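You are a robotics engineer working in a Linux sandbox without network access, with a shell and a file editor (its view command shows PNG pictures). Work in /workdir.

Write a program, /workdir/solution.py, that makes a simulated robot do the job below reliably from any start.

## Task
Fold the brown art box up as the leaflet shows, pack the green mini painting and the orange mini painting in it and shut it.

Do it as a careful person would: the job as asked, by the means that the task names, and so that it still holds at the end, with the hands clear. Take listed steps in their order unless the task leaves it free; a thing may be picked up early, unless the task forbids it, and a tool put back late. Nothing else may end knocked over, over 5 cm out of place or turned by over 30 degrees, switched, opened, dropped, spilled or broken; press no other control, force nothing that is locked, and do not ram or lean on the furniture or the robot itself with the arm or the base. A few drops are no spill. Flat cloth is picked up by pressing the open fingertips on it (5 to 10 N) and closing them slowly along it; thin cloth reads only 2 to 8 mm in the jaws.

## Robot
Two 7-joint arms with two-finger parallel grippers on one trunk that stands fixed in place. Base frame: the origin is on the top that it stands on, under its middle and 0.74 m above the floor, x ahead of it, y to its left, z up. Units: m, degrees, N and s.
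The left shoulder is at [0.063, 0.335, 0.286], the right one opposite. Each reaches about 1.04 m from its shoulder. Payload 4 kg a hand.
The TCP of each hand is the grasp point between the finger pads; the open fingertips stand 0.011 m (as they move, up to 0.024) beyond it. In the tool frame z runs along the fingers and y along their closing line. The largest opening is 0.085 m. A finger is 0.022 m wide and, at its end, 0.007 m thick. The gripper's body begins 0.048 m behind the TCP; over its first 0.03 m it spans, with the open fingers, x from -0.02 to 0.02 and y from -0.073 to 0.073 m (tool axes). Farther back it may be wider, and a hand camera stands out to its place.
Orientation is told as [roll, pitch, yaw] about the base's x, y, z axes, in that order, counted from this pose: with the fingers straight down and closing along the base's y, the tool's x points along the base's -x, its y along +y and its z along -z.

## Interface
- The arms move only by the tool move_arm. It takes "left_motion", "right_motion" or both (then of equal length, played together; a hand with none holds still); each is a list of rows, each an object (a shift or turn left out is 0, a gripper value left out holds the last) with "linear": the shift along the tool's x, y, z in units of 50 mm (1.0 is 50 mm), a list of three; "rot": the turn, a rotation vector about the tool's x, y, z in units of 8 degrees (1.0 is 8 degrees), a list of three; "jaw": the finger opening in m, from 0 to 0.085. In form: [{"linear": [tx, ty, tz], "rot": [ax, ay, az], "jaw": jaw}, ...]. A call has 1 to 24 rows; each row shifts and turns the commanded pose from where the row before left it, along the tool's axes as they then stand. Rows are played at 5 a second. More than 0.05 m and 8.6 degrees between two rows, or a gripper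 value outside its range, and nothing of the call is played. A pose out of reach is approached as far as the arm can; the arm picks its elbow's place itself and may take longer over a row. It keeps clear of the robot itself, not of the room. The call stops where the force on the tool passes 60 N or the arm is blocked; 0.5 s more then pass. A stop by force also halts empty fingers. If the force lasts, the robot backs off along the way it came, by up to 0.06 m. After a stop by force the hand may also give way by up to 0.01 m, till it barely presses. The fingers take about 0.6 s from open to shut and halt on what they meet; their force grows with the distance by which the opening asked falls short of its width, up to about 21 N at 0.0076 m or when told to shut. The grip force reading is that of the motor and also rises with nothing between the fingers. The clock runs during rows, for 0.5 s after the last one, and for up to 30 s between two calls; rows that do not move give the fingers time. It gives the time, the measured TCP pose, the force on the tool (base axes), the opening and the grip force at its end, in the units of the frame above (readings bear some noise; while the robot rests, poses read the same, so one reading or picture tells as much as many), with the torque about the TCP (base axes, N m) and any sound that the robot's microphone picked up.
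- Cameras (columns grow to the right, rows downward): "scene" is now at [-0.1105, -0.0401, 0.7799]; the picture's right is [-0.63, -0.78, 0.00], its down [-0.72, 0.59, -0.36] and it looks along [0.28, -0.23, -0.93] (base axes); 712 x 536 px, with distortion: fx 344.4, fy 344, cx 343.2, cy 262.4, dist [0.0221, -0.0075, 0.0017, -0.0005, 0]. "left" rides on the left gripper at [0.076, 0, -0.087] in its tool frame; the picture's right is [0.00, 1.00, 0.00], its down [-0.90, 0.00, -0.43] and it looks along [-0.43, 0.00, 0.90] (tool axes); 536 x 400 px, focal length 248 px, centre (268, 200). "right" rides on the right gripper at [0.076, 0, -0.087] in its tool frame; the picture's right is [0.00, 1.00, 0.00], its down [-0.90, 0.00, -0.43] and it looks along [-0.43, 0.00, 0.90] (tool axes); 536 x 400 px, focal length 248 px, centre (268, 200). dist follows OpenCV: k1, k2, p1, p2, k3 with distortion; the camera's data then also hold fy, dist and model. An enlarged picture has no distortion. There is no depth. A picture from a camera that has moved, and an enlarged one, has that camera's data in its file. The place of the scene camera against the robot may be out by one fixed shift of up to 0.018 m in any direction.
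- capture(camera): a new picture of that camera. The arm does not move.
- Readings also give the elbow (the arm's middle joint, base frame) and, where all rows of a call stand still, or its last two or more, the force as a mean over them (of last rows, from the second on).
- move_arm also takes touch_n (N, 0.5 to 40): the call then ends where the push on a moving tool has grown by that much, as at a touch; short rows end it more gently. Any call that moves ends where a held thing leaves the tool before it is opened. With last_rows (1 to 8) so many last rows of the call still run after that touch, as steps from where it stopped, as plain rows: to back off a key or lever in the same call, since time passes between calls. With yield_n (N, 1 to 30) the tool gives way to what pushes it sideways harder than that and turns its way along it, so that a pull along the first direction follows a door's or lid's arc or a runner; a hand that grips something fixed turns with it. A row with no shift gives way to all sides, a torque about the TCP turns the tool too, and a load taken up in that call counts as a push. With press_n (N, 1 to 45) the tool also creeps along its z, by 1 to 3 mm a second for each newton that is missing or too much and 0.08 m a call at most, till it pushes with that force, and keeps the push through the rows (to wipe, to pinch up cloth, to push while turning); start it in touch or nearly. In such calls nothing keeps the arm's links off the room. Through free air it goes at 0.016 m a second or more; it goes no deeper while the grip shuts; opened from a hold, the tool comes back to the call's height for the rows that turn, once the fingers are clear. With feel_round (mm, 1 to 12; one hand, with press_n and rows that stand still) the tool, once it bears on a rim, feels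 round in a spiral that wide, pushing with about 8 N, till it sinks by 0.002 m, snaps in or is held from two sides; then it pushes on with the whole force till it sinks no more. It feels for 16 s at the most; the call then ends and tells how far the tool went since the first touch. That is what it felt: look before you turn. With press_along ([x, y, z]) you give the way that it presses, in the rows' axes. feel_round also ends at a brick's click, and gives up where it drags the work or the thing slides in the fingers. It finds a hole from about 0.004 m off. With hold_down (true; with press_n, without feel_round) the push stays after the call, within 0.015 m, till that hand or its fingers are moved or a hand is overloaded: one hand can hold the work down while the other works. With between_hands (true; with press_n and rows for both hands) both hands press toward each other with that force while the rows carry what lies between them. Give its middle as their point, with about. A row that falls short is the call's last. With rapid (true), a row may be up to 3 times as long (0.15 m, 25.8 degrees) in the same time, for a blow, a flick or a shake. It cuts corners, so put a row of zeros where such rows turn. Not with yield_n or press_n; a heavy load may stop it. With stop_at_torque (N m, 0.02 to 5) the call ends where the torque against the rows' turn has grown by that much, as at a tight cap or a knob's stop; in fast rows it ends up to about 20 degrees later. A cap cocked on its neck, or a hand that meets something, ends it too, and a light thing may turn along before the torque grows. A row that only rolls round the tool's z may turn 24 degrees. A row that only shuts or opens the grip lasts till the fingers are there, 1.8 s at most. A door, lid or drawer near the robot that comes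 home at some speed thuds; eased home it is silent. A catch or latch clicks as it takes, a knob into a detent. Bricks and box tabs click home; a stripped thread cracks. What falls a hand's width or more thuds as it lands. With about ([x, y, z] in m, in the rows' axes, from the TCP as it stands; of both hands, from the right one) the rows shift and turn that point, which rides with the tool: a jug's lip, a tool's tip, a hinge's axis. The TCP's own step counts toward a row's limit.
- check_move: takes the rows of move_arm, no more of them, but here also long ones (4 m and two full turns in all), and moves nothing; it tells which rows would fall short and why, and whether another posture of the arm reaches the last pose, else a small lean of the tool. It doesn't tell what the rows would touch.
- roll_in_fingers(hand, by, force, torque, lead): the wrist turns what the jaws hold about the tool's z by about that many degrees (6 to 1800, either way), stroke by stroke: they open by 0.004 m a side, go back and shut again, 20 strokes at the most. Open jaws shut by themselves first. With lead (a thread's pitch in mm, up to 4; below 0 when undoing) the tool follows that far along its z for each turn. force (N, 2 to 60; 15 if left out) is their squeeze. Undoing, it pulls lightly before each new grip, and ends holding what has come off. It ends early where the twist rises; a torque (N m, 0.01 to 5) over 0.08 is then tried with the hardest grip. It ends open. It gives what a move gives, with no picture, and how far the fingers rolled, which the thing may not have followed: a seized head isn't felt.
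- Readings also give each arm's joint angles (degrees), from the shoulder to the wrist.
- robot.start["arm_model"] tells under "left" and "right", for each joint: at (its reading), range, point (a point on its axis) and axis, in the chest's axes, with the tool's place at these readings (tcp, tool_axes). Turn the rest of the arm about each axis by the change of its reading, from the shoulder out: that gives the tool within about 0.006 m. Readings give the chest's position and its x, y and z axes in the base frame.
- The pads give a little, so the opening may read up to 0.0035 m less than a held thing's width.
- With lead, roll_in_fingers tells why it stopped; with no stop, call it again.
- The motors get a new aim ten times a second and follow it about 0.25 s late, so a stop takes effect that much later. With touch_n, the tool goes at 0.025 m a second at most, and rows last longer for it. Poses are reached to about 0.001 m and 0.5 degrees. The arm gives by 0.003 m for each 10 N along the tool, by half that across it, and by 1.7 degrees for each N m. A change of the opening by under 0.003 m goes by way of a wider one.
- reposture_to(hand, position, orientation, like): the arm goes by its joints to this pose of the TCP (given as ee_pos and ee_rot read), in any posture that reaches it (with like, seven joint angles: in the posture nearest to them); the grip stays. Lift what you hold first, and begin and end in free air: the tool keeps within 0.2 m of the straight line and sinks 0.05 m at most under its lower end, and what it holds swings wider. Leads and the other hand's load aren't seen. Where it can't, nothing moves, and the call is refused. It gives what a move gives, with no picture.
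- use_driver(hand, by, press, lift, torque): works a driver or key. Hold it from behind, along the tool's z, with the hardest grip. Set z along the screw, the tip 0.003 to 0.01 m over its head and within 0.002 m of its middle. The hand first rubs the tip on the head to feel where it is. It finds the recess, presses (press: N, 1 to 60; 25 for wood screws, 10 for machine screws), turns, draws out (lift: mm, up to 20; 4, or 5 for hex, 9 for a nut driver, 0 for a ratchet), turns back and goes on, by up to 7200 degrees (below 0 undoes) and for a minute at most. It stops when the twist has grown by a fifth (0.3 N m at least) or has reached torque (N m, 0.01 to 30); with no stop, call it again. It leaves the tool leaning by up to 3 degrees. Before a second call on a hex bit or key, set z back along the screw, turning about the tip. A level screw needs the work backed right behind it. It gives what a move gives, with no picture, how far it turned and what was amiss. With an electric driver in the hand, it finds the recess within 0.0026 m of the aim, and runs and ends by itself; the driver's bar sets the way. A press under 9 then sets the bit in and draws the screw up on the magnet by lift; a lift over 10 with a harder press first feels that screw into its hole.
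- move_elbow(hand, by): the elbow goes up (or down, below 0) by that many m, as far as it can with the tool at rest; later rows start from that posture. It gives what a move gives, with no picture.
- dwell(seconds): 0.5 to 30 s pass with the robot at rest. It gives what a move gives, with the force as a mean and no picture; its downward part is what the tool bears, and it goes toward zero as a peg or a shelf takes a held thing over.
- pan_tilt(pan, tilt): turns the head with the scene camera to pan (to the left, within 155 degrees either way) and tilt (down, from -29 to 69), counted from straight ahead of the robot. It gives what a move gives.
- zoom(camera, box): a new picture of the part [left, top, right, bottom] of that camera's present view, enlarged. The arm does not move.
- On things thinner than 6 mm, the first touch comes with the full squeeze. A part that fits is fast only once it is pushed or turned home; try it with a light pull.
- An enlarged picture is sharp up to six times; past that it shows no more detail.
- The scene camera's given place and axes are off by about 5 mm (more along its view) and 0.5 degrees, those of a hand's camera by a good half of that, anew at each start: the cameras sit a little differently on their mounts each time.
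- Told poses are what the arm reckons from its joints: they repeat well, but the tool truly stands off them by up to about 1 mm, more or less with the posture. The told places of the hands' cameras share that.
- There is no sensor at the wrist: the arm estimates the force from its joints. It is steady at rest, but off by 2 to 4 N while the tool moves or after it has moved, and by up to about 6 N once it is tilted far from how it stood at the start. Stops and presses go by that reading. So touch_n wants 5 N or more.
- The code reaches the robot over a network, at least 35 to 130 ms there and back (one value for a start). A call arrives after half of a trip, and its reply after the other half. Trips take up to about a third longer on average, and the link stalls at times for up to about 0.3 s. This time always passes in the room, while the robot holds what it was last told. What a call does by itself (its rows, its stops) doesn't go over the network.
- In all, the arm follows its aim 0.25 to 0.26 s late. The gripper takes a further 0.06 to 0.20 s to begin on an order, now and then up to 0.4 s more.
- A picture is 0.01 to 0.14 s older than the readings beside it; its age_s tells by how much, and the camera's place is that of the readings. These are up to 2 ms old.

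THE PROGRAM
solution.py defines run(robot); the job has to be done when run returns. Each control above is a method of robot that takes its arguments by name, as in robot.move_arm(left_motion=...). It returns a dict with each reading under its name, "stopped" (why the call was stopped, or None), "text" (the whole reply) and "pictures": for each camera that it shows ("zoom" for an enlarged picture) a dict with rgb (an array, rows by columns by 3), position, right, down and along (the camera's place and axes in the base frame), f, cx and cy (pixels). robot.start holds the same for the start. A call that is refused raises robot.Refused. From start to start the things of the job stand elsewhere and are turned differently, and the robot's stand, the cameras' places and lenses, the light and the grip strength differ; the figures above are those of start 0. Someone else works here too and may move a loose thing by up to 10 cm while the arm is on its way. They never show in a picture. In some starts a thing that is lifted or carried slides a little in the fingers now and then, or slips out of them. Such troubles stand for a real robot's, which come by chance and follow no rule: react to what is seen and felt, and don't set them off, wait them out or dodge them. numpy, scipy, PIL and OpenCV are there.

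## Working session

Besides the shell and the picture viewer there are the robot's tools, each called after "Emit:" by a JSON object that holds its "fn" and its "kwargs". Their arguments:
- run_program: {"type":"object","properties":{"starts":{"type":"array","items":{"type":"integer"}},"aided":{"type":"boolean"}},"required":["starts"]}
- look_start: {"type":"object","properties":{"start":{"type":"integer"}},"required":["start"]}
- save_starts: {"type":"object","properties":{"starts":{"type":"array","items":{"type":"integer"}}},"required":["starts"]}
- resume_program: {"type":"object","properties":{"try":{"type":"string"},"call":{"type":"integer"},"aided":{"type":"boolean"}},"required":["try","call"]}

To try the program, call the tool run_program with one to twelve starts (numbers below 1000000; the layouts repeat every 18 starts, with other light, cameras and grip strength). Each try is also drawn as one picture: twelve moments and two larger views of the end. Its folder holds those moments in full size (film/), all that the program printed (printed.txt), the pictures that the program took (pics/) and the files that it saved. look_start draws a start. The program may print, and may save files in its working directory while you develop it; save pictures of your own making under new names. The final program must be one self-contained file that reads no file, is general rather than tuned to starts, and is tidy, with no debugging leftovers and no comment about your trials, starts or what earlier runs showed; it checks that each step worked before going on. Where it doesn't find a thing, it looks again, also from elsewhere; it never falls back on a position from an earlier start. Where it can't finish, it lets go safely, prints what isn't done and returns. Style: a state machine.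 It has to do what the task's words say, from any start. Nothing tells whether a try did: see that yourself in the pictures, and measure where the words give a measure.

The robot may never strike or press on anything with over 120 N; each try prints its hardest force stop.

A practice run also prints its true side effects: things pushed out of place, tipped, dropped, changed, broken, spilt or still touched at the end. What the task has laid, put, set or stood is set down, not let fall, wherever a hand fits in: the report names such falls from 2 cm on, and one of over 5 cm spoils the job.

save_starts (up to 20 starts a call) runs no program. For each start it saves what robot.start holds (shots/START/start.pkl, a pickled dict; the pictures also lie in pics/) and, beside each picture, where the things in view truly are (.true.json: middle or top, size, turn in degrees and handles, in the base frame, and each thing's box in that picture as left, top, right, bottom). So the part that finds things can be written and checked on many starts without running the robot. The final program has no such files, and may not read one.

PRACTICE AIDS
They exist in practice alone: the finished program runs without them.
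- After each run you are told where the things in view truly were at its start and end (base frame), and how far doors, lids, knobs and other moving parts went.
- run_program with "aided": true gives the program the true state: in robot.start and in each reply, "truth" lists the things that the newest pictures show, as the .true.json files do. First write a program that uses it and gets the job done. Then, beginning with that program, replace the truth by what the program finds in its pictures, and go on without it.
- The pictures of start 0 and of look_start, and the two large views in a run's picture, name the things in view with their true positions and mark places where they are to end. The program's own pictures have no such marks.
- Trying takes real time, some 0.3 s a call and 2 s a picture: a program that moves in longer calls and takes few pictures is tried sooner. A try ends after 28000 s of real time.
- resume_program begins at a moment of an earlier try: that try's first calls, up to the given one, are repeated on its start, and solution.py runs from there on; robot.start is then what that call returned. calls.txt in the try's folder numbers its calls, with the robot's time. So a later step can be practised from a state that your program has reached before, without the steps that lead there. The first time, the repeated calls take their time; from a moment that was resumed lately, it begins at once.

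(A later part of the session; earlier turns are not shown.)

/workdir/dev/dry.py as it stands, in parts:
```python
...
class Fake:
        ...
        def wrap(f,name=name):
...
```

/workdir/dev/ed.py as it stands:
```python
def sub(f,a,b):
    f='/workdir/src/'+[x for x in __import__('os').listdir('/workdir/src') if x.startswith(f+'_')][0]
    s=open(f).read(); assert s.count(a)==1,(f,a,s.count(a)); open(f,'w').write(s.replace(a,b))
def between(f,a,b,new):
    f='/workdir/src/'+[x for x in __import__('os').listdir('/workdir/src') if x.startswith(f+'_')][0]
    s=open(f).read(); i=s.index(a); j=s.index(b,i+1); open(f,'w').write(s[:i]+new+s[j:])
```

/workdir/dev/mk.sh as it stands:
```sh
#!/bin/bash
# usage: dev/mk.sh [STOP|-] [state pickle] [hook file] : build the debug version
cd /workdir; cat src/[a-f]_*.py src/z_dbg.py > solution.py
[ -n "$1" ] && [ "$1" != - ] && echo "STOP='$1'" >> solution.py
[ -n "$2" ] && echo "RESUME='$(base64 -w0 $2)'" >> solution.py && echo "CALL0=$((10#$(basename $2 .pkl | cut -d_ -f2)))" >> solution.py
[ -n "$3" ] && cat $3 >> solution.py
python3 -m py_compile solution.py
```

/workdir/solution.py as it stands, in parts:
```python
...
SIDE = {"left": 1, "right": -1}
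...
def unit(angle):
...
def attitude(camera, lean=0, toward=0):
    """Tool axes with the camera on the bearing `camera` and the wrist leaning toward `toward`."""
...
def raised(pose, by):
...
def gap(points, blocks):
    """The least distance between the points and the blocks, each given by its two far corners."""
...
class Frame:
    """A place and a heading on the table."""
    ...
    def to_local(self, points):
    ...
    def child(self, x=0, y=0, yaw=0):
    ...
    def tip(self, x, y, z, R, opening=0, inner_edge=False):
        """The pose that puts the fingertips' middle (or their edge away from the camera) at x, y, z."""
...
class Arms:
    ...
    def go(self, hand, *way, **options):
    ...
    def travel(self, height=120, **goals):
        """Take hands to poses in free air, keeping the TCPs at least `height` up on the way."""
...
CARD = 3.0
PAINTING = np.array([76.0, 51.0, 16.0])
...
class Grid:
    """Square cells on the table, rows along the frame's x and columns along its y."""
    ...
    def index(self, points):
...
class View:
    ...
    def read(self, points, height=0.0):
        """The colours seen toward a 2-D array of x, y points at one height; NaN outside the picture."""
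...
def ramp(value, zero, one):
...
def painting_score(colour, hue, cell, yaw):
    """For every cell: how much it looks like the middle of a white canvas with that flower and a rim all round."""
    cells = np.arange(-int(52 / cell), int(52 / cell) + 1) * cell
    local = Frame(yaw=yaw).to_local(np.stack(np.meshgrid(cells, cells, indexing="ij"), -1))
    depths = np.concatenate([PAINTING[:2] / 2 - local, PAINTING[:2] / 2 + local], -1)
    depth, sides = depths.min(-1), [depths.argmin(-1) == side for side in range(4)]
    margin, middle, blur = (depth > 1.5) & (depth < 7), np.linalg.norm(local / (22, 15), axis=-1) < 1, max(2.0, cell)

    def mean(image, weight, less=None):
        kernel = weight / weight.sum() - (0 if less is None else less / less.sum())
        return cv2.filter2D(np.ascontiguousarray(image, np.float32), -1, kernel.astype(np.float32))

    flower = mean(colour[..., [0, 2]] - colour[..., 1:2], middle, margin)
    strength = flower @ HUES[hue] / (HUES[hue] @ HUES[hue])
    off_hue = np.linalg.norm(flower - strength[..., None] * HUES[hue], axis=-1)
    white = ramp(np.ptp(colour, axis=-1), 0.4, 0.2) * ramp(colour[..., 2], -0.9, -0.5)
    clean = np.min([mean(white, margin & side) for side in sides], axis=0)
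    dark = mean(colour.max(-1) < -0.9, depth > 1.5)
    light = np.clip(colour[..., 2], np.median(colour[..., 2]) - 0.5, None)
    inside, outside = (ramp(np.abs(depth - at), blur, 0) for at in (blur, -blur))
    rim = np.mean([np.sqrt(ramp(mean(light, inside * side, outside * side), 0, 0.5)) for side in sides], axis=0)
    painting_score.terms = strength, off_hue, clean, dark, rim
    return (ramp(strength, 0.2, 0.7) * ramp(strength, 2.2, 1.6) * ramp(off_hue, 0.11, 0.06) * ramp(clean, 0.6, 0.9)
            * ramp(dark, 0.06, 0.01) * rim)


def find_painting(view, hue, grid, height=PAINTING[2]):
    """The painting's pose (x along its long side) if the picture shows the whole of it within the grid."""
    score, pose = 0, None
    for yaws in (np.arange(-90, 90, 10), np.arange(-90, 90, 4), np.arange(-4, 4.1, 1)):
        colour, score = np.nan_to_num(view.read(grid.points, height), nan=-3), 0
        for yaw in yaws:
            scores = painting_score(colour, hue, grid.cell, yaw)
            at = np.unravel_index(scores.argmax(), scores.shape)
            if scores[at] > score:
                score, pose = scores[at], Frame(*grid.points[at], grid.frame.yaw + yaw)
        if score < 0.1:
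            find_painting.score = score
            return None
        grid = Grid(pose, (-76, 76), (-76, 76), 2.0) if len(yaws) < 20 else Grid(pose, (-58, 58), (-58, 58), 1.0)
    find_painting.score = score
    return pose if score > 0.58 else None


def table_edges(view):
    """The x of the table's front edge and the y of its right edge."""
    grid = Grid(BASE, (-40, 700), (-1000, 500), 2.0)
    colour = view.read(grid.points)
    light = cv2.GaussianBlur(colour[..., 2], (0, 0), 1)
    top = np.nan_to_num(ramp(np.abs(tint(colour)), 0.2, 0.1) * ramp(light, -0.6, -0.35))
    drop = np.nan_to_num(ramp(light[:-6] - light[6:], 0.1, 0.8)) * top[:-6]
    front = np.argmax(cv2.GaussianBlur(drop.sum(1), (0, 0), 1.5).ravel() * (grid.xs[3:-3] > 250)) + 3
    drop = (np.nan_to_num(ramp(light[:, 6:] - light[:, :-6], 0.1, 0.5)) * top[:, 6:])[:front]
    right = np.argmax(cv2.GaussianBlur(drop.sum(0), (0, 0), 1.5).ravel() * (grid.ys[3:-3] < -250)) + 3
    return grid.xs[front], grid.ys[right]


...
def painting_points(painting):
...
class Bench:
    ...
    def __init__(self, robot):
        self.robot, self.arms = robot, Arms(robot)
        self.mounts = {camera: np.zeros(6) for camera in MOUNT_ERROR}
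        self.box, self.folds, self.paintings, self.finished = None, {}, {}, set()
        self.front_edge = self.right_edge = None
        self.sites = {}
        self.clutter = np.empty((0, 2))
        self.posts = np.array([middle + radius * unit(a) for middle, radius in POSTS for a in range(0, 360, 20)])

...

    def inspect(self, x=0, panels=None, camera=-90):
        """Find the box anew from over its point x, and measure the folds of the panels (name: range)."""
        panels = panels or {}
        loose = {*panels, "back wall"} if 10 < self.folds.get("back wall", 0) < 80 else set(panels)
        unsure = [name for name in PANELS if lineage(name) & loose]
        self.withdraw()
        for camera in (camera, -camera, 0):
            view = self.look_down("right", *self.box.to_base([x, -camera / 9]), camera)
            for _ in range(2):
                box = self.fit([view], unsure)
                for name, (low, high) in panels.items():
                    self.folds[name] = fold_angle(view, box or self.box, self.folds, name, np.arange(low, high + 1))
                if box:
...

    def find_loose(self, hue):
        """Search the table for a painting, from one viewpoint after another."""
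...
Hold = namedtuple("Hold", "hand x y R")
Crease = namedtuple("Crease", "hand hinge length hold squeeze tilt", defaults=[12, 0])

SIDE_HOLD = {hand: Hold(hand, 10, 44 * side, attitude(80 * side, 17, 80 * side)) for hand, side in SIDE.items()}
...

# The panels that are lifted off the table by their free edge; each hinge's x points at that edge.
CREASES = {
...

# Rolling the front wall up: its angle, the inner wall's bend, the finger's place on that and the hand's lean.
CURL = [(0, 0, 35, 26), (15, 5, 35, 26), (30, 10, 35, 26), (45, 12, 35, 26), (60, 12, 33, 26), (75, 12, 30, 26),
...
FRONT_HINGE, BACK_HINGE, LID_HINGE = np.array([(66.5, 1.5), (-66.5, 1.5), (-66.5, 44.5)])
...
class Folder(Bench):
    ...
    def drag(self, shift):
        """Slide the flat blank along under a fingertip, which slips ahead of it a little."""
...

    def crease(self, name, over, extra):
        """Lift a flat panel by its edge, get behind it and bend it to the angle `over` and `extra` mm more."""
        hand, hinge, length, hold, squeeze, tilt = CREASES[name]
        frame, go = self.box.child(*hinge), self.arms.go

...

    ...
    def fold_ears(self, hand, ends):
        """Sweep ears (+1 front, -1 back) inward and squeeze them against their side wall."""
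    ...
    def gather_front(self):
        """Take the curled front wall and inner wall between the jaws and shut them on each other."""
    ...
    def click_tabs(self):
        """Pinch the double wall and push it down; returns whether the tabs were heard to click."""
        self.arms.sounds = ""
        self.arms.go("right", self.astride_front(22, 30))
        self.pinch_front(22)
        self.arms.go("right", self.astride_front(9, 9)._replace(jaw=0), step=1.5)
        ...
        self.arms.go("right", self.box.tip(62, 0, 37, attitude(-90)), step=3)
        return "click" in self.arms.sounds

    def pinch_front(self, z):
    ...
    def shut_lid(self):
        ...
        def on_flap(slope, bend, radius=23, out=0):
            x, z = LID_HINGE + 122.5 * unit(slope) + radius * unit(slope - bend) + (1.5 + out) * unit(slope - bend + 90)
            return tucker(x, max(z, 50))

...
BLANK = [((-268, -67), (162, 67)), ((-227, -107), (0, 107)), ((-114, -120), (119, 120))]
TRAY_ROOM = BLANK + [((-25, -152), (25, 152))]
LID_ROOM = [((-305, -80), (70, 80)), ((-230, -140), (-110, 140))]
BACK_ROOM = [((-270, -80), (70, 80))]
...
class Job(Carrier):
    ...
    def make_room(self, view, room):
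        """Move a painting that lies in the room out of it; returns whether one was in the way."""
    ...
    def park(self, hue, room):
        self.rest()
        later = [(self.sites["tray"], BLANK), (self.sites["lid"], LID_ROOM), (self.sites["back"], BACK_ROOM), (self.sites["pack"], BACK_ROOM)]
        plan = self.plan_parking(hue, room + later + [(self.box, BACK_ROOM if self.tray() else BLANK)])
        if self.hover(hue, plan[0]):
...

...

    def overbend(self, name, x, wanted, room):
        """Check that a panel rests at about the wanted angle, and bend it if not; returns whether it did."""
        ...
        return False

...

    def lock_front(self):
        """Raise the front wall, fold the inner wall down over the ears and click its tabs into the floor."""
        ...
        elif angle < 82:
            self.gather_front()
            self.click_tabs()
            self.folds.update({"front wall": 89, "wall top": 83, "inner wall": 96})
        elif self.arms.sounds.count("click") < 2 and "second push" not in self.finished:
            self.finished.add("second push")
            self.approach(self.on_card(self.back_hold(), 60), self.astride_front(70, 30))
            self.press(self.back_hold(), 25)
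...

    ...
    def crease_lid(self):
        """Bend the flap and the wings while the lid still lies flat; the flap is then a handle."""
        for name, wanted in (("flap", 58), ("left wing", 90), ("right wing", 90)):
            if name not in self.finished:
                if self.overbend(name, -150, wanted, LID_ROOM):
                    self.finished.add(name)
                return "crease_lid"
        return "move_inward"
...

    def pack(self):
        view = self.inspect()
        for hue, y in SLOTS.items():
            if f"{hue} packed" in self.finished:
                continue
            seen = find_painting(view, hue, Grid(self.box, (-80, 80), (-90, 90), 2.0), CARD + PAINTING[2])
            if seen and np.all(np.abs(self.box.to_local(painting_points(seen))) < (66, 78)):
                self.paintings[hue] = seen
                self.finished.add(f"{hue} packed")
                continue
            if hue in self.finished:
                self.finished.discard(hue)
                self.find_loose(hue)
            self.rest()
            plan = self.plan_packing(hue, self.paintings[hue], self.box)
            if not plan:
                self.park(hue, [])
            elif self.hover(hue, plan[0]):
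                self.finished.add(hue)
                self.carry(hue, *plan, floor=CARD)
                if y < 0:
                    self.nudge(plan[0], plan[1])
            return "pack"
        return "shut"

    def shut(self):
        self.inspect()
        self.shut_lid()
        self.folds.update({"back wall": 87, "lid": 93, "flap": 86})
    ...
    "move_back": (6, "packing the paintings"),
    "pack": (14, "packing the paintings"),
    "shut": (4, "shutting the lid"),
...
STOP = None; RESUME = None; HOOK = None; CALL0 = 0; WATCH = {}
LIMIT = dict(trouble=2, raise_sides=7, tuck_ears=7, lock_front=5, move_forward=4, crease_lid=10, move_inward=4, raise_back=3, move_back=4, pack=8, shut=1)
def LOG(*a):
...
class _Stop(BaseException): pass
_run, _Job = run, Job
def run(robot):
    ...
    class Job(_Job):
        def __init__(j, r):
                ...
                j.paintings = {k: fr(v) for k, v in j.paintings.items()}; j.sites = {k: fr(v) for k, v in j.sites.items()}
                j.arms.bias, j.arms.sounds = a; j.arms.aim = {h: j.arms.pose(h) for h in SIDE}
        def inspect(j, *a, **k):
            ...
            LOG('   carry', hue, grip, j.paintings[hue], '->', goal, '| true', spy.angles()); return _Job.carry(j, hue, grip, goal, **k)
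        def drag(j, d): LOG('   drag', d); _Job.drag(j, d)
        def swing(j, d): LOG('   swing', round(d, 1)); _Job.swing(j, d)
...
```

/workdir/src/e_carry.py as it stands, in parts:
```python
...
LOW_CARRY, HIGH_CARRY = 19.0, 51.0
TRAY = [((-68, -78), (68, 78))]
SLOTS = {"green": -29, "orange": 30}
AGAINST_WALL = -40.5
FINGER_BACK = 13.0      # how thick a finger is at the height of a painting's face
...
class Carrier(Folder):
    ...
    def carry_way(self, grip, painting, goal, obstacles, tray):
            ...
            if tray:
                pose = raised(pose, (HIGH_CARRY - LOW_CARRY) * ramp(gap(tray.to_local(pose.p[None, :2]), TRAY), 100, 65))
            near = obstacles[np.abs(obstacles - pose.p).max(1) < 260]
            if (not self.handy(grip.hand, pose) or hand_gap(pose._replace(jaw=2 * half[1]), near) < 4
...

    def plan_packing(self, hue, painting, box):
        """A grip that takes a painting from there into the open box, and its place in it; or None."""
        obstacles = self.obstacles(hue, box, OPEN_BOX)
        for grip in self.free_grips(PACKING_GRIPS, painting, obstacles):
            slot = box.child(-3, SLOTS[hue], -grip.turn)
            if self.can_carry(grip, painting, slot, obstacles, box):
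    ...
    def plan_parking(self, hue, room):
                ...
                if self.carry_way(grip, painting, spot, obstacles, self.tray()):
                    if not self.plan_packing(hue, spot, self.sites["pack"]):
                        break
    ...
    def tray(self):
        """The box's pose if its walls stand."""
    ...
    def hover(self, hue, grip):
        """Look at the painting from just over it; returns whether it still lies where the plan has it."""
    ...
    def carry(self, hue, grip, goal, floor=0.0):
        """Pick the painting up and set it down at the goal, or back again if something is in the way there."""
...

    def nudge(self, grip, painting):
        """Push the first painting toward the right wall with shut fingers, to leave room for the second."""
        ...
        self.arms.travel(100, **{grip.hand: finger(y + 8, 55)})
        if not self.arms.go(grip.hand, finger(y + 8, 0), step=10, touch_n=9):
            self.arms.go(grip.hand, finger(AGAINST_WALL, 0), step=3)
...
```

View /tmp/m.png

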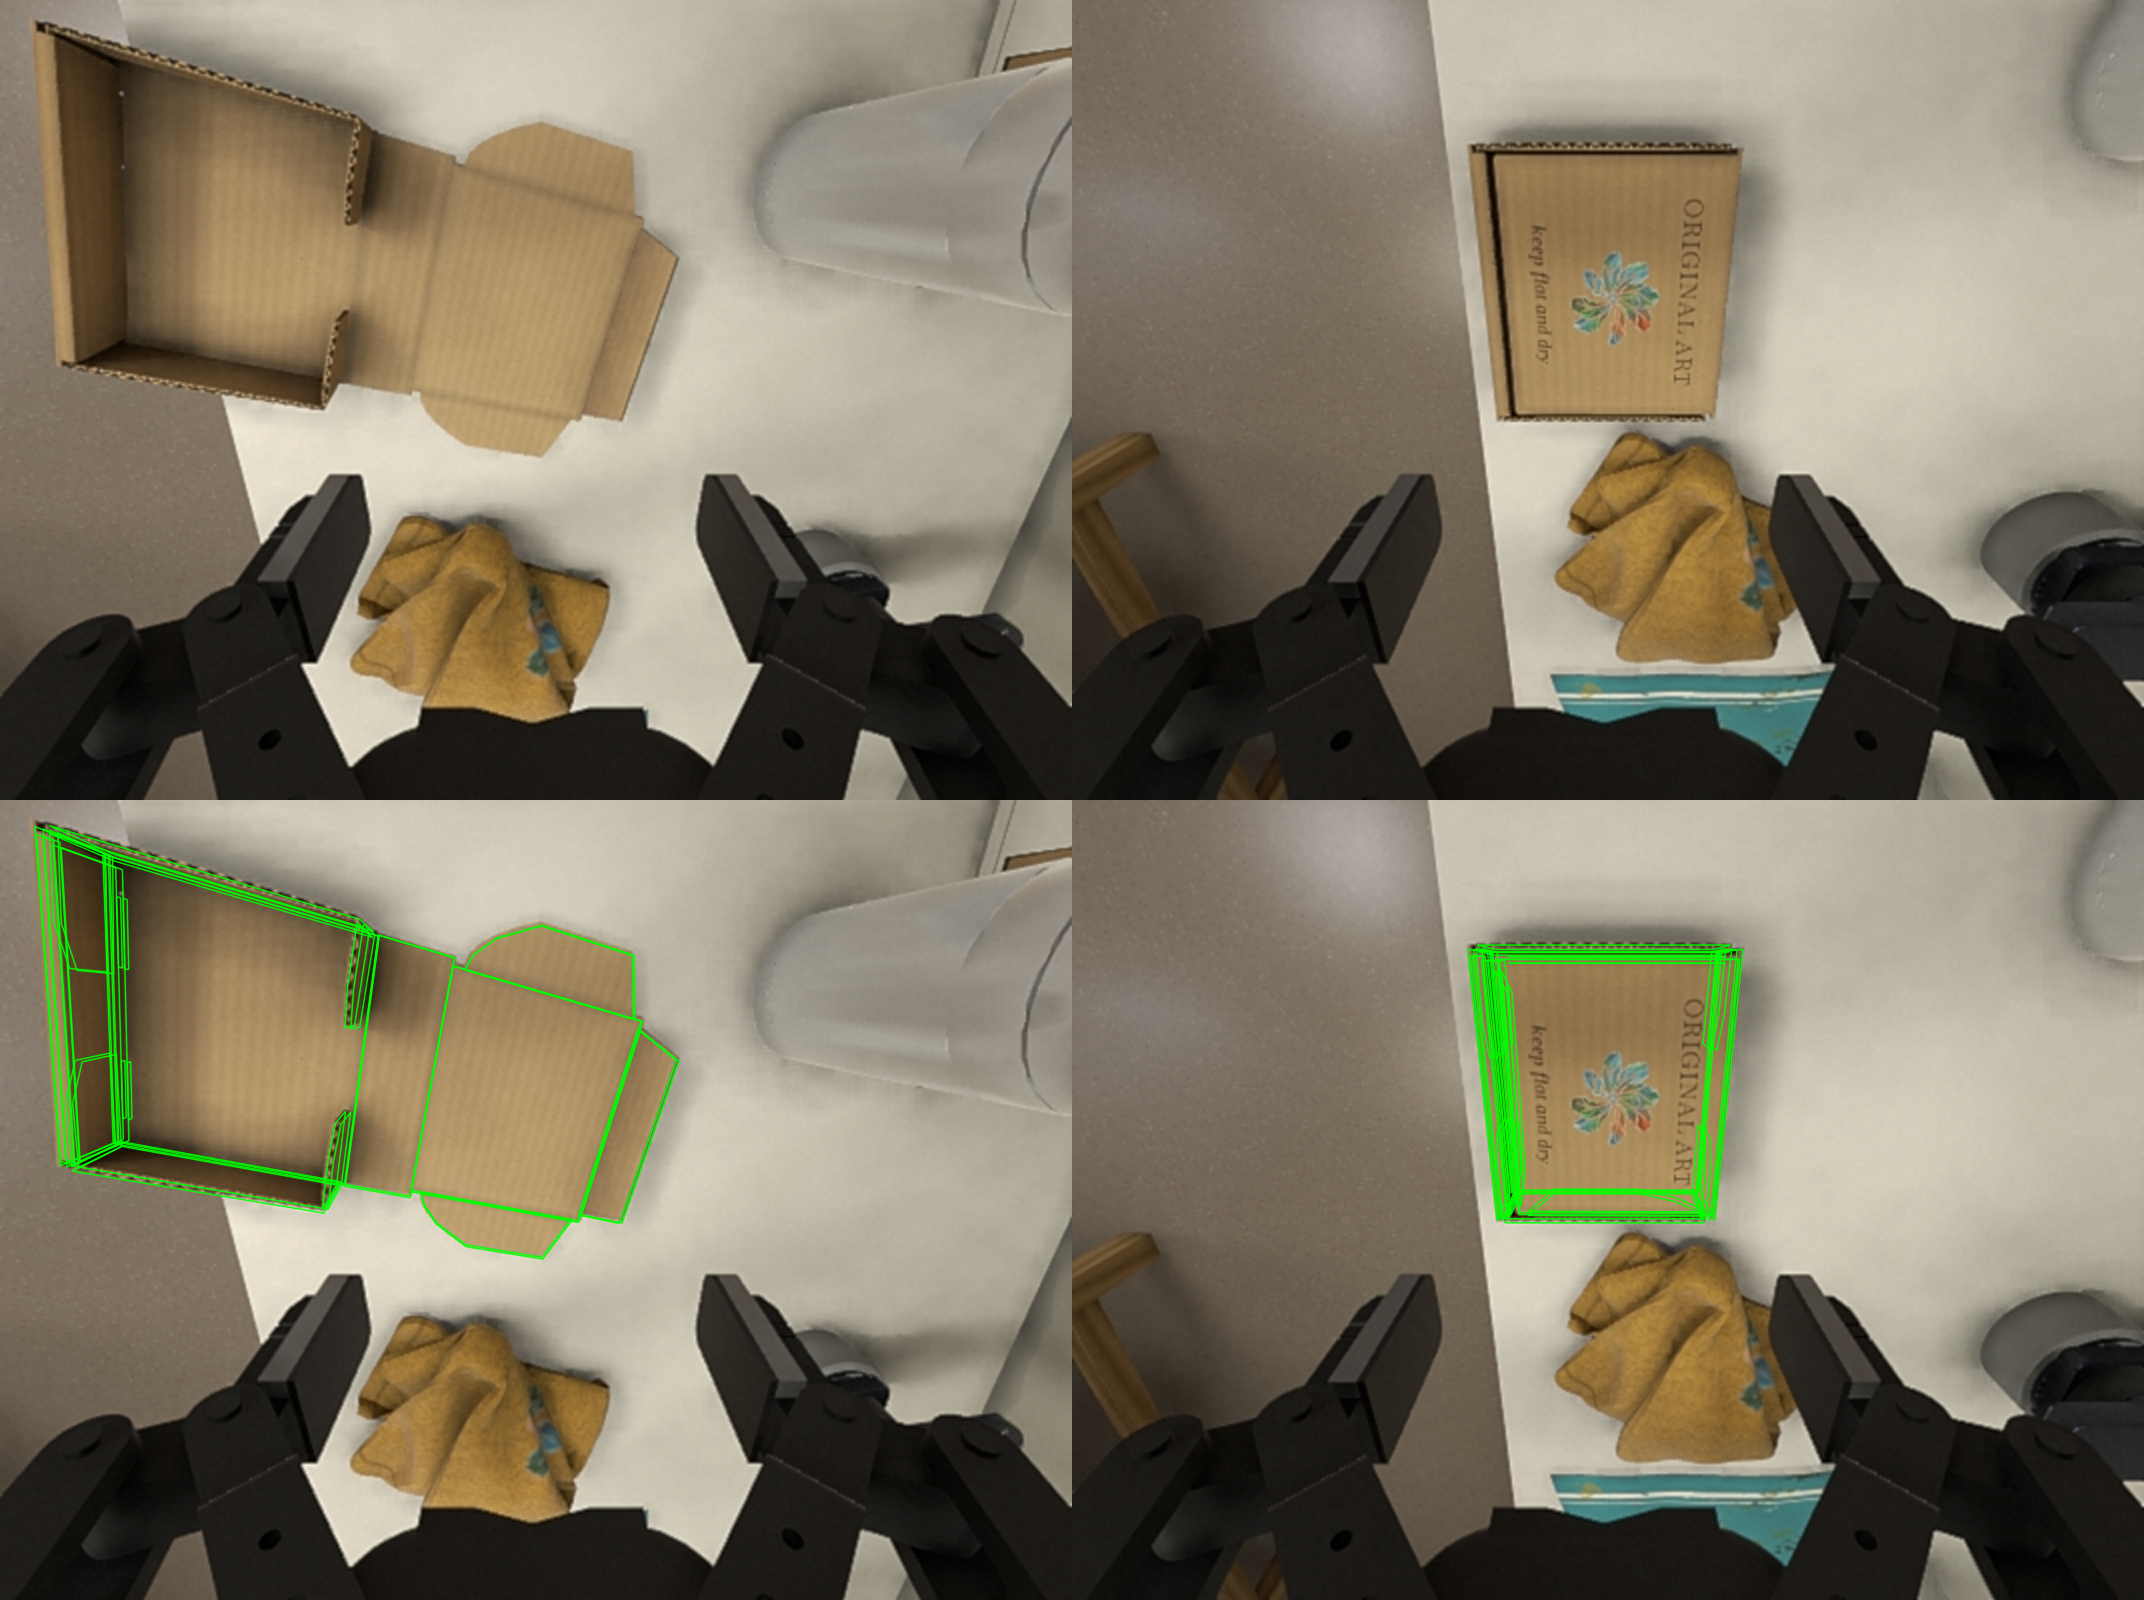

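```bash
cd /workdir; cp -r src src_bak_050; python3 - <<'E'
exec(open('/workdir/dev/ed.py').read())
# --- vision tidy
sub('b','    painting_score.terms = strength, off_hue, clean, dark, rim\n','')
between('b','def find_painting','def table_edges','''def find_painting(view, hue, grid, height=PAINTING[2]):
    """The painting's pose (x along its long side) if the picture shows the whole of it within the grid."""
    score, pose = 0, None
    for yaws, span, cell in ((range(-90, 90, 10), 0, 0), (range(-90, 90, 4), 76, 2.0), (range(-4, 5), 58, 1.0)):
        grid = Grid(pose, (-span, span), (-span, span), cell) if pose else grid
        colour, score = np.nan_to_num(view.read(grid.points, height), nan=-3), 0
        for yaw in yaws:
            scores = painting_score(colour, hue, grid.cell, yaw)
            at = np.unravel_index(scores.argmax(), scores.shape)
            if scores[at] > score:
                score, pose = scores[at], Frame(*grid.points[at], grid.frame.yaw + yaw)
        if score < 0.1:
            return None
    return pose if score > 0.58 else None


''')
# --- bench
sub('c','''        self.box, self.folds, self.paintings, self.finished = None, {}, {}, set()
''','''        self.box, self.folds, self.paintings = None, {}, {}
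        self.checked, self.tries = set(), Counter()
''')
sub('c','''    def inspect(self, x=0, panels=None, camera=-90):
        """Find the box anew from over its point x, and measure the folds of the panels (name: range)."""
        panels = panels or {}
''','''    def best_side(self):
        """The camera's bearing from which the box is seen against the bare table."""
        return 90 if gap(self.box.to_local(self.clutter), [((-250, 0), (70, 150))]) == 0 else -90

    def inspect(self, x=0, panels=None, camera=None):
        """Find the box anew from over its point x, and measure the folds of the panels (name: range)."""
        panels, first = panels or {}, camera or self.best_side()
''')
sub('c','for camera in (camera, -camera, 0):','for camera in (first, -first, 0):')
# --- creases
sub('d','''Crease = namedtuple("Crease", "hand hinge length hold squeeze tilt", defaults=[12, 0])''',
'''Crease = namedtuple("Crease", "hand hinge length hold bend squeeze tilt", defaults=[12, 0])
Bend = namedtuple("Bend", "rest over extra")''')
between('d','# The panels that are lifted','# Rolling the front wall','''# A panel springs back to the angle `rest` if it was bent to the angle `over` and `extra` mm more.
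SIDE_BEND, WING_BEND, FLAP_BEND = Bend(87, 150, 5), Bend(90, 154, 3), Bend(58, 105, 0)
# The panels that are lifted off the table by their free edge; each hinge's x points at that edge.
CREASES = {
    "left side": Crease("left", (0, 76.5, 90), 43, SIDE_HOLD["right"], SIDE_BEND, 10),
    "right side": Crease("right", (0, -76.5, -90), 43, SIDE_HOLD["left"], SIDE_BEND, 9),
    "flap": Crease("left", (-232, 0, 180), 36, Hold("right", -140, 0, attitude(0, 22, 0)), FLAP_BEND),
    "left wing": Crease("left", (-175, 72.3, 90), 34.7, Hold("right", -160, -35, attitude(-45, 25, -35)), WING_BEND),
    "right wing": Crease("right", (-168, -72.3, -90), 34.7, Hold("left", -175, 36, attitude(80, 17, 80)), WING_BEND,
                         9, -22),
}

''')
sub('d','''    def crease(self, name, over, extra):
        """Lift a flat panel by its edge, get behind it and bend it to the angle `over` and `extra` mm more."""
        hand, hinge, length, hold, squeeze, tilt = CREASES[name]''','''    def crease(self, name):
        """Lift a flat panel by its edge, get behind it and overbend it."""
        hand, hinge, length, hold, (_, over, extra), squeeze, tilt = CREASES[name]''')
sub('d','''            x, z = LID_HINGE + 122.5 * unit(slope) + radius * unit(slope - bend) + (1.5 + out) * unit(slope - bend + 90)
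''','''            hinge = LID_HINGE + 122.5 * unit(slope)
            x, z = hinge + radius * unit(slope - bend) + (1.5 + out) * unit(slope - bend + 90)
''')
# --- carrying
sub('e','''                pose = raised(pose, (HIGH_CARRY - LOW_CARRY) * ramp(gap(tray.to_local(pose.p[None, :2]), TRAY), 100, 65))
''','''                nearness = ramp(gap(tray.to_local(pose.p[None, :2]), TRAY), 100, 65)
                pose = raised(pose, (HIGH_CARRY - LOW_CARRY) * nearness)
''')
sub('e','''    def plan_packing(self, hue, painting, box):
        """A grip that takes a painting from there into the open box, and its place in it; or None."""''','''    def plan_packing(self, hue, painting, box, place):
        """A grip that takes a painting from there to a place in the open box, and its pose there; or None."""''')
sub('e','slot = box.child(-3, SLOTS[hue], -grip.turn)','slot = box.child(*place, -grip.turn)')
sub('e','self.plan_packing(hue, spot, self.sites["pack"])','self.plan_packing(hue, spot, self.sites["pack"], SLOTS[hue])')
sub('e','SLOTS = {"green": -29, "orange": 30}','SLOTS = {"green": (-3, -29), "orange": (-3, 30)}')
between('e','    def nudge(','        if not self.arms.go(grip.hand, finger(y + 8','''    def in_box(self, painting):
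        return np.all(np.abs(self.box.to_local(painting_points(painting))) < (68, 80))

    def find_packed(self, hue, view):
        """Look for a painting on the box's floor or on the other one; returns whether it is there."""
        for layers in (1, 2):
            seen = find_painting(view, hue, Grid(self.box, (-80, 80), (-90, 90), 2.0), CARD + layers * PAINTING[2])
            if seen and self.in_box(seen):
                self.paintings[hue] = seen
                return True
        return False

    def nudge(self, painting):
        """Push the first painting toward the right wall with shut fingers, to leave room for the second."""
        def finger(at, height):
            return self.box.tip(x, at + PAINTING[1] / 2 + FINGER_BACK, CARD + 3 + height, attitude(0))

        x, y = self.box.to_local(painting.origin[:2])
        self.arms.travel(100, right=finger(y + 10, 55))
''')
p='/workdir/src/e_carry.py'; s=open(p).read(); i=s.index('        if not self.arms.go(grip.hand, finger(y + 8')
open(p,'w').write(s[:i]+'''        if not self.arms.go("right", finger(y + 10, 0), step=10, touch_n=9):
            self.arms.go("right", finger(AGAINST_WALL, 0), step=3)
            self.arms.go("right", finger(y + 4, 0), step=25)
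        self.arms.go("right", raised(self.arms.aim["right"], 70), step=25)


''')
# --- job
between('f','    def overbend(','    def lock_front','''    def overbend(self, name, x, room):
        """Bend a panel unless it is seen to rest at about its angle already."""
        view, rest = self.inspect(x, {name: (0, 100)}), CREASES[name].bend.rest
        if self.folds[name] > rest - 9:
            self.checked.add(name)
            self.folds[name] = rest
        elif not self.make_room(view, [(self.box, room)]):
            self.crease(name)
            self.folds[name] = rest

    def raise_sides(self):
        for hand in SIDE:
            if f"{hand} side" not in self.checked:
                self.folds.update({f"{hand} front ear": -20, f"{hand} back ear": -20})
                self.overbend(f"{hand} side", 0, TRAY_ROOM)
                return "raise_sides"
        return "tuck_ears"

    def tuck_ears(self):
        """An ear that is not folded in sticks out beyond the box, as seen from the far side."""
        for hand in ("right", "left"):
            ears = {1: f"{hand} front ear", -1: f"{hand} back ear"}
            if f"{hand} ears" not in self.checked:
                self.inspect(0, {name: (-35, 90) for name in ears.values()}, -90 * SIDE[hand])
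                ends = [end for end in (-SIDE[hand], SIDE[hand]) if self.folds[ears[end]] < 10]
                if ends:
                    self.fold_ears(hand, ends)
                else:
                    self.checked.add(f"{hand} ears")
                self.folds.update({name: 89 for name in ears.values()})
                return "tuck_ears"
        return "lock_front"

''')
sub('f','''        elif self.arms.sounds.count("click") < 2 and "second push" not in self.finished:
            self.finished.add("second push")
''','''        elif self.arms.sounds.count("click") < 2 and self.tries["push"] < 1:
            self.tries["push"] += 1
''')
sub('f','''            self.gather_front()
            self.click_tabs()''','''            self.arms.sounds = ""
            self.gather_front()
            self.click_tabs()''')
sub('d','''        """Pinch the double wall and push it down; returns whether the tabs were heard to click."""
        self.arms.sounds = ""
''','''        """Pinch the double wall and push it down, then push on its top."""
''')
sub('d','''        return "click" in self.arms.sounds
''','')
sub('f','''        for name, wanted in (("flap", 58), ("left wing", 90), ("right wing", 90)):
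            if name not in self.finished:
                if self.overbend(name, -150, wanted, LID_ROOM):
                    self.finished.add(name)
                return "crease_lid"''','''        for name in ("flap", "left wing", "right wing"):
            if name not in self.checked:
                self.overbend(name, -150, LID_ROOM)
                return "crease_lid"''')
between('f','    def pack(self)','    def shut(self)','''    def pack(self):
        """Lay the paintings side by side in the box, or one on the other if the first leaves no room."""
        view = self.inspect()
        for hue in SLOTS:
            if self.find_packed(hue, view):
                self.checked.add(hue)
            elif hue not in self.checked and self.in_box(self.paintings[hue]):
                if self.find_packed(hue, self.inspect(camera=-self.best_side())) or self.in_box(self.find_loose(hue)):
                    self.checked.add(hue)
        hue = next((hue for hue in SLOTS if hue not in self.checked), None)
        if hue is None:
            return "shut"
        place, floor, first = SLOTS[hue], CARD, self.paintings["green"]
        if hue == "orange" and self.box.to_local(painting_points(first))[:, 1].max() > -11:
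            if abs(wrap(first.yaw - self.box.yaw, 180)) < 20 and self.tries["nudge"] < 2:
                self.tries["nudge"] += 1
                self.nudge(first)
                return "pack"
            place, floor = np.clip(self.box.to_local(first.origin[:2]), (-12, -28), (6, 28)), CARD + PAINTING[2]
        self.rest()
        plan = self.plan_packing(hue, self.paintings[hue], self.box, place)
        if not plan:
            self.park(hue, [])
        elif self.hover(hue, plan[0]):
            self.carry(hue, *plan, floor=floor)
        return "pack"

''')
sub('f','''        later = [(self.sites["tray"], BLANK), (self.sites["lid"], LID_ROOM), (self.sites["back"], BACK_ROOM), (self.sites["pack"], BACK_ROOM)]
''','''        needs = {"tray": BLANK, "lid": LID_ROOM, "back": BACK_ROOM, "pack": BACK_ROOM}
        later = [(self.sites[stage], blocks) for stage, blocks in needs.items()]
''')
sub('f','"pack": (14,','"pack": (18,')
sub('z',"LIMIT = dict(trouble=2, raise_sides=7, tuck_ears=7, lock_front=5, move_forward=4, crease_lid=10, move_inward=4, raise_back=3, move_back=4, pack=8, shut=1)",
"LIMIT = dict(trouble=4, raise_sides=8, tuck_ears=8, lock_front=6, move_forward=5, crease_lid=11, move_inward=4, raise_back=3, move_back=4, pack=10, shut=2)")
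sub('z',"        def drag(j, d)","        def nudge(j, p): LOG('   nudge', j.box.to_local(p.origin[:2]), wrap(p.yaw - j.box.yaw, 180)); _Job.nudge(j, p)\n        def drag(j, d)")
sub('z',"                j.arms.bias, j.arms.sounds = a;","                j.checked |= d.get('finished', set()); j.arms.bias, j.arms.sounds = a;")
E
grep -n "finished" src/[a-f]*; dev/mk.sh -; python3 -m pyflakes solution.py 2>/dev/null | head; awk 'length>120{print FILENAME": "FNR}' src/[a-f]*; cat dev/dry.py | head -60
```

```text
"dry run of the whole job without physics or vision"
import sys,pickle,traceback,time; sys.path.insert(0,'/workdir/dev')
import chk, numpy as np, maps
from lib0 import rpy2R,R2rpy,Rot
import glob
src=''.join(open(f).read() for f in sorted(glob.glob('/workdir/src/[a-f]_*.py')))
open('/tmp/dry_solution.py','w').write(src)
sys.path.insert(0,'/tmp'); import dry_solution as S
class Refused(Exception): pass
class Fake:
    Refused=Refused
    def __init__(s,start):
        s.start=pickle.load(open(f'/workdir/shots/{start}/start.pkl','rb')); s.start['text']=''
        s.P={h:[np.array(s.start[h+'_ee_pos']),rpy2R(s.start[h+'_ee_rot']),0.085] for h in('left','right')}
        s.q={h:np.radians(s.start[h+'_joint angles']) for h in s.P}; s.t=0; s.n=0; s.job=None
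    def reply(s):
        r={'stopped':None,'text':'','time_s':s.t,'pictures':s.start['pictures'],'heard':'click, click'}
        for h in s.P:
            r[h+'_ee_pos']=list(s.P[h][0]); r[h+'_ee_rot']=list(R2rpy(s.P[h][1])); r[h+'_wrist_force']=[0,0,0]; r[h+'_grip_width']=s.P[h][2]
            r[h+'_joint angles']=list(np.degrees(s.q[h]))
        return r
    def step(s,P,w):
        p,R,j=P; return [p+R@np.array(w.get('linear',[0,0,0]))*0.05,R@Rot.from_rotvec(np.radians(np.array(w.get('rot',[0,0,0]))*8)).as_matrix(),w.get('jaw',j)]
    def check_move(s,**kw):
        (k,rows),=kw.items(); h=k.split('_')[0]; P=s.P[h]; q=s.q[h]
        for w in rows:
            P=s.step(P,w); q,e,_=chk.ARM[h].ik(P[0],P[1],q,n=30); d=np.degrees(q)
            if e>0.002 or d[3]>145 or abs(d[5])>117: return {'text':'short'}
        return {'text':''}
    def move_arm(s,left_motion=None,right_motion=None,**kw):
        M={'left':left_motion,'right':right_motion}; n=len(left_motion or right_motion); G=[];Q={h:[] for h in M};E={h:0 for h in M};F=[];C=[]
        for i in range(n):
            for h in M:
                if M[h]:
                    assert np.linalg.norm(M[h][i]['linear'])<=1.0001 and np.linalg.norm(M[h][i]['rot'])<=8.6/8
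                    s.P[h]=s.step(s.P[h],M[h][i])
            if i%3 and i<n-1: continue
            for h in M:
                if M[h] or h not in s.__dict__.setdefault('PP',{}):
                    q,e,P=chk.ARM[h].ik(s.P[h][0],s.P[h][1],s.q[h],n=14); s.q[h]=s.q[h]+(q-s.q[h]+np.pi)%(2*np.pi)-np.pi; E[h]=max(E[h],e); s.__dict__.setdefault('PP',{})[h]=P
                Q[h].append(np.degrees(s.q[h]))
                if s.job is not None and M[h]:
                    pose=S.Pose(s.P[h][0]*1000,s.P[h][1],s.P[h][2]*1000)
                    C.append(S.hand_gap(pose,np.r_[S.at_heights(s.job.clutter,[45]),S.at_heights(s.job.posts,range(10,340,30))]))
            G.append(chk.gap(s.P['left'],s.P['right']) if np.linalg.norm(s.P['left'][0]-s.P['right'][0])<0.42 else 99)
            PP=s.PP; F.append(min(chk.seg(PP['left'][a],PP['left'][b],PP['right'][c],PP['right'][d]) for a,b in((3,5),(5,6)) for c,d in((3,5),(5,6)))*1000-100)
        s.t+=0.2*n+0.6; s.n+=1
        fr=[f for f in traceback.extract_stack() if 'dry_solution' in f.filename and f.name not in('move','go','travel')]
        o=f"  {s.n:3d} {'>'.join(f.name for f in fr[-3:])}:{fr[-1].lineno} gap {min(G):.0f} arms {min(F):.0f} obst {min(C or [99]):.0f}"; bad=min(G)<8 or min(F)<15 or min(C or [99])<4
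        for h in M:
            q=np.array(Q[h]); b=M[h] and (E[h]>0.003 or q[:,3].max()>144 or q[:,3].min()<12 or abs(q[:,5]).max()>115 or abs(q[:,6]).max()>171)
            if b: o+=f" | {h[0]} e{E[h]*1000:.0f} j4 {q[:,3].min():.0f}..{q[:,3].max():.0f} j6 {q[:,5].min():.0f}..{q[:,5].max():.0f} j7 {q[:,6].min():.0f}..{q[:,6].max():.0f}"
            bad|=bool(b)
        if bad: print(o,*[f'{h[0]}{np.round(s.P[h][0]*1000)}' for h in M])
        return s.reply()
    def dwell(s,seconds): s.t+=seconds; return s.reply()
    def capture(s,camera): return s.reply()
def tf(t): return S.Frame(t['centre'][0]*1000,t['centre'][1]*1000,t['yaw']-90)
def dry(start,stop='done'):
    T=maps.truth(start); R=Fake(start); job=S.Job(R); R.job=job
```

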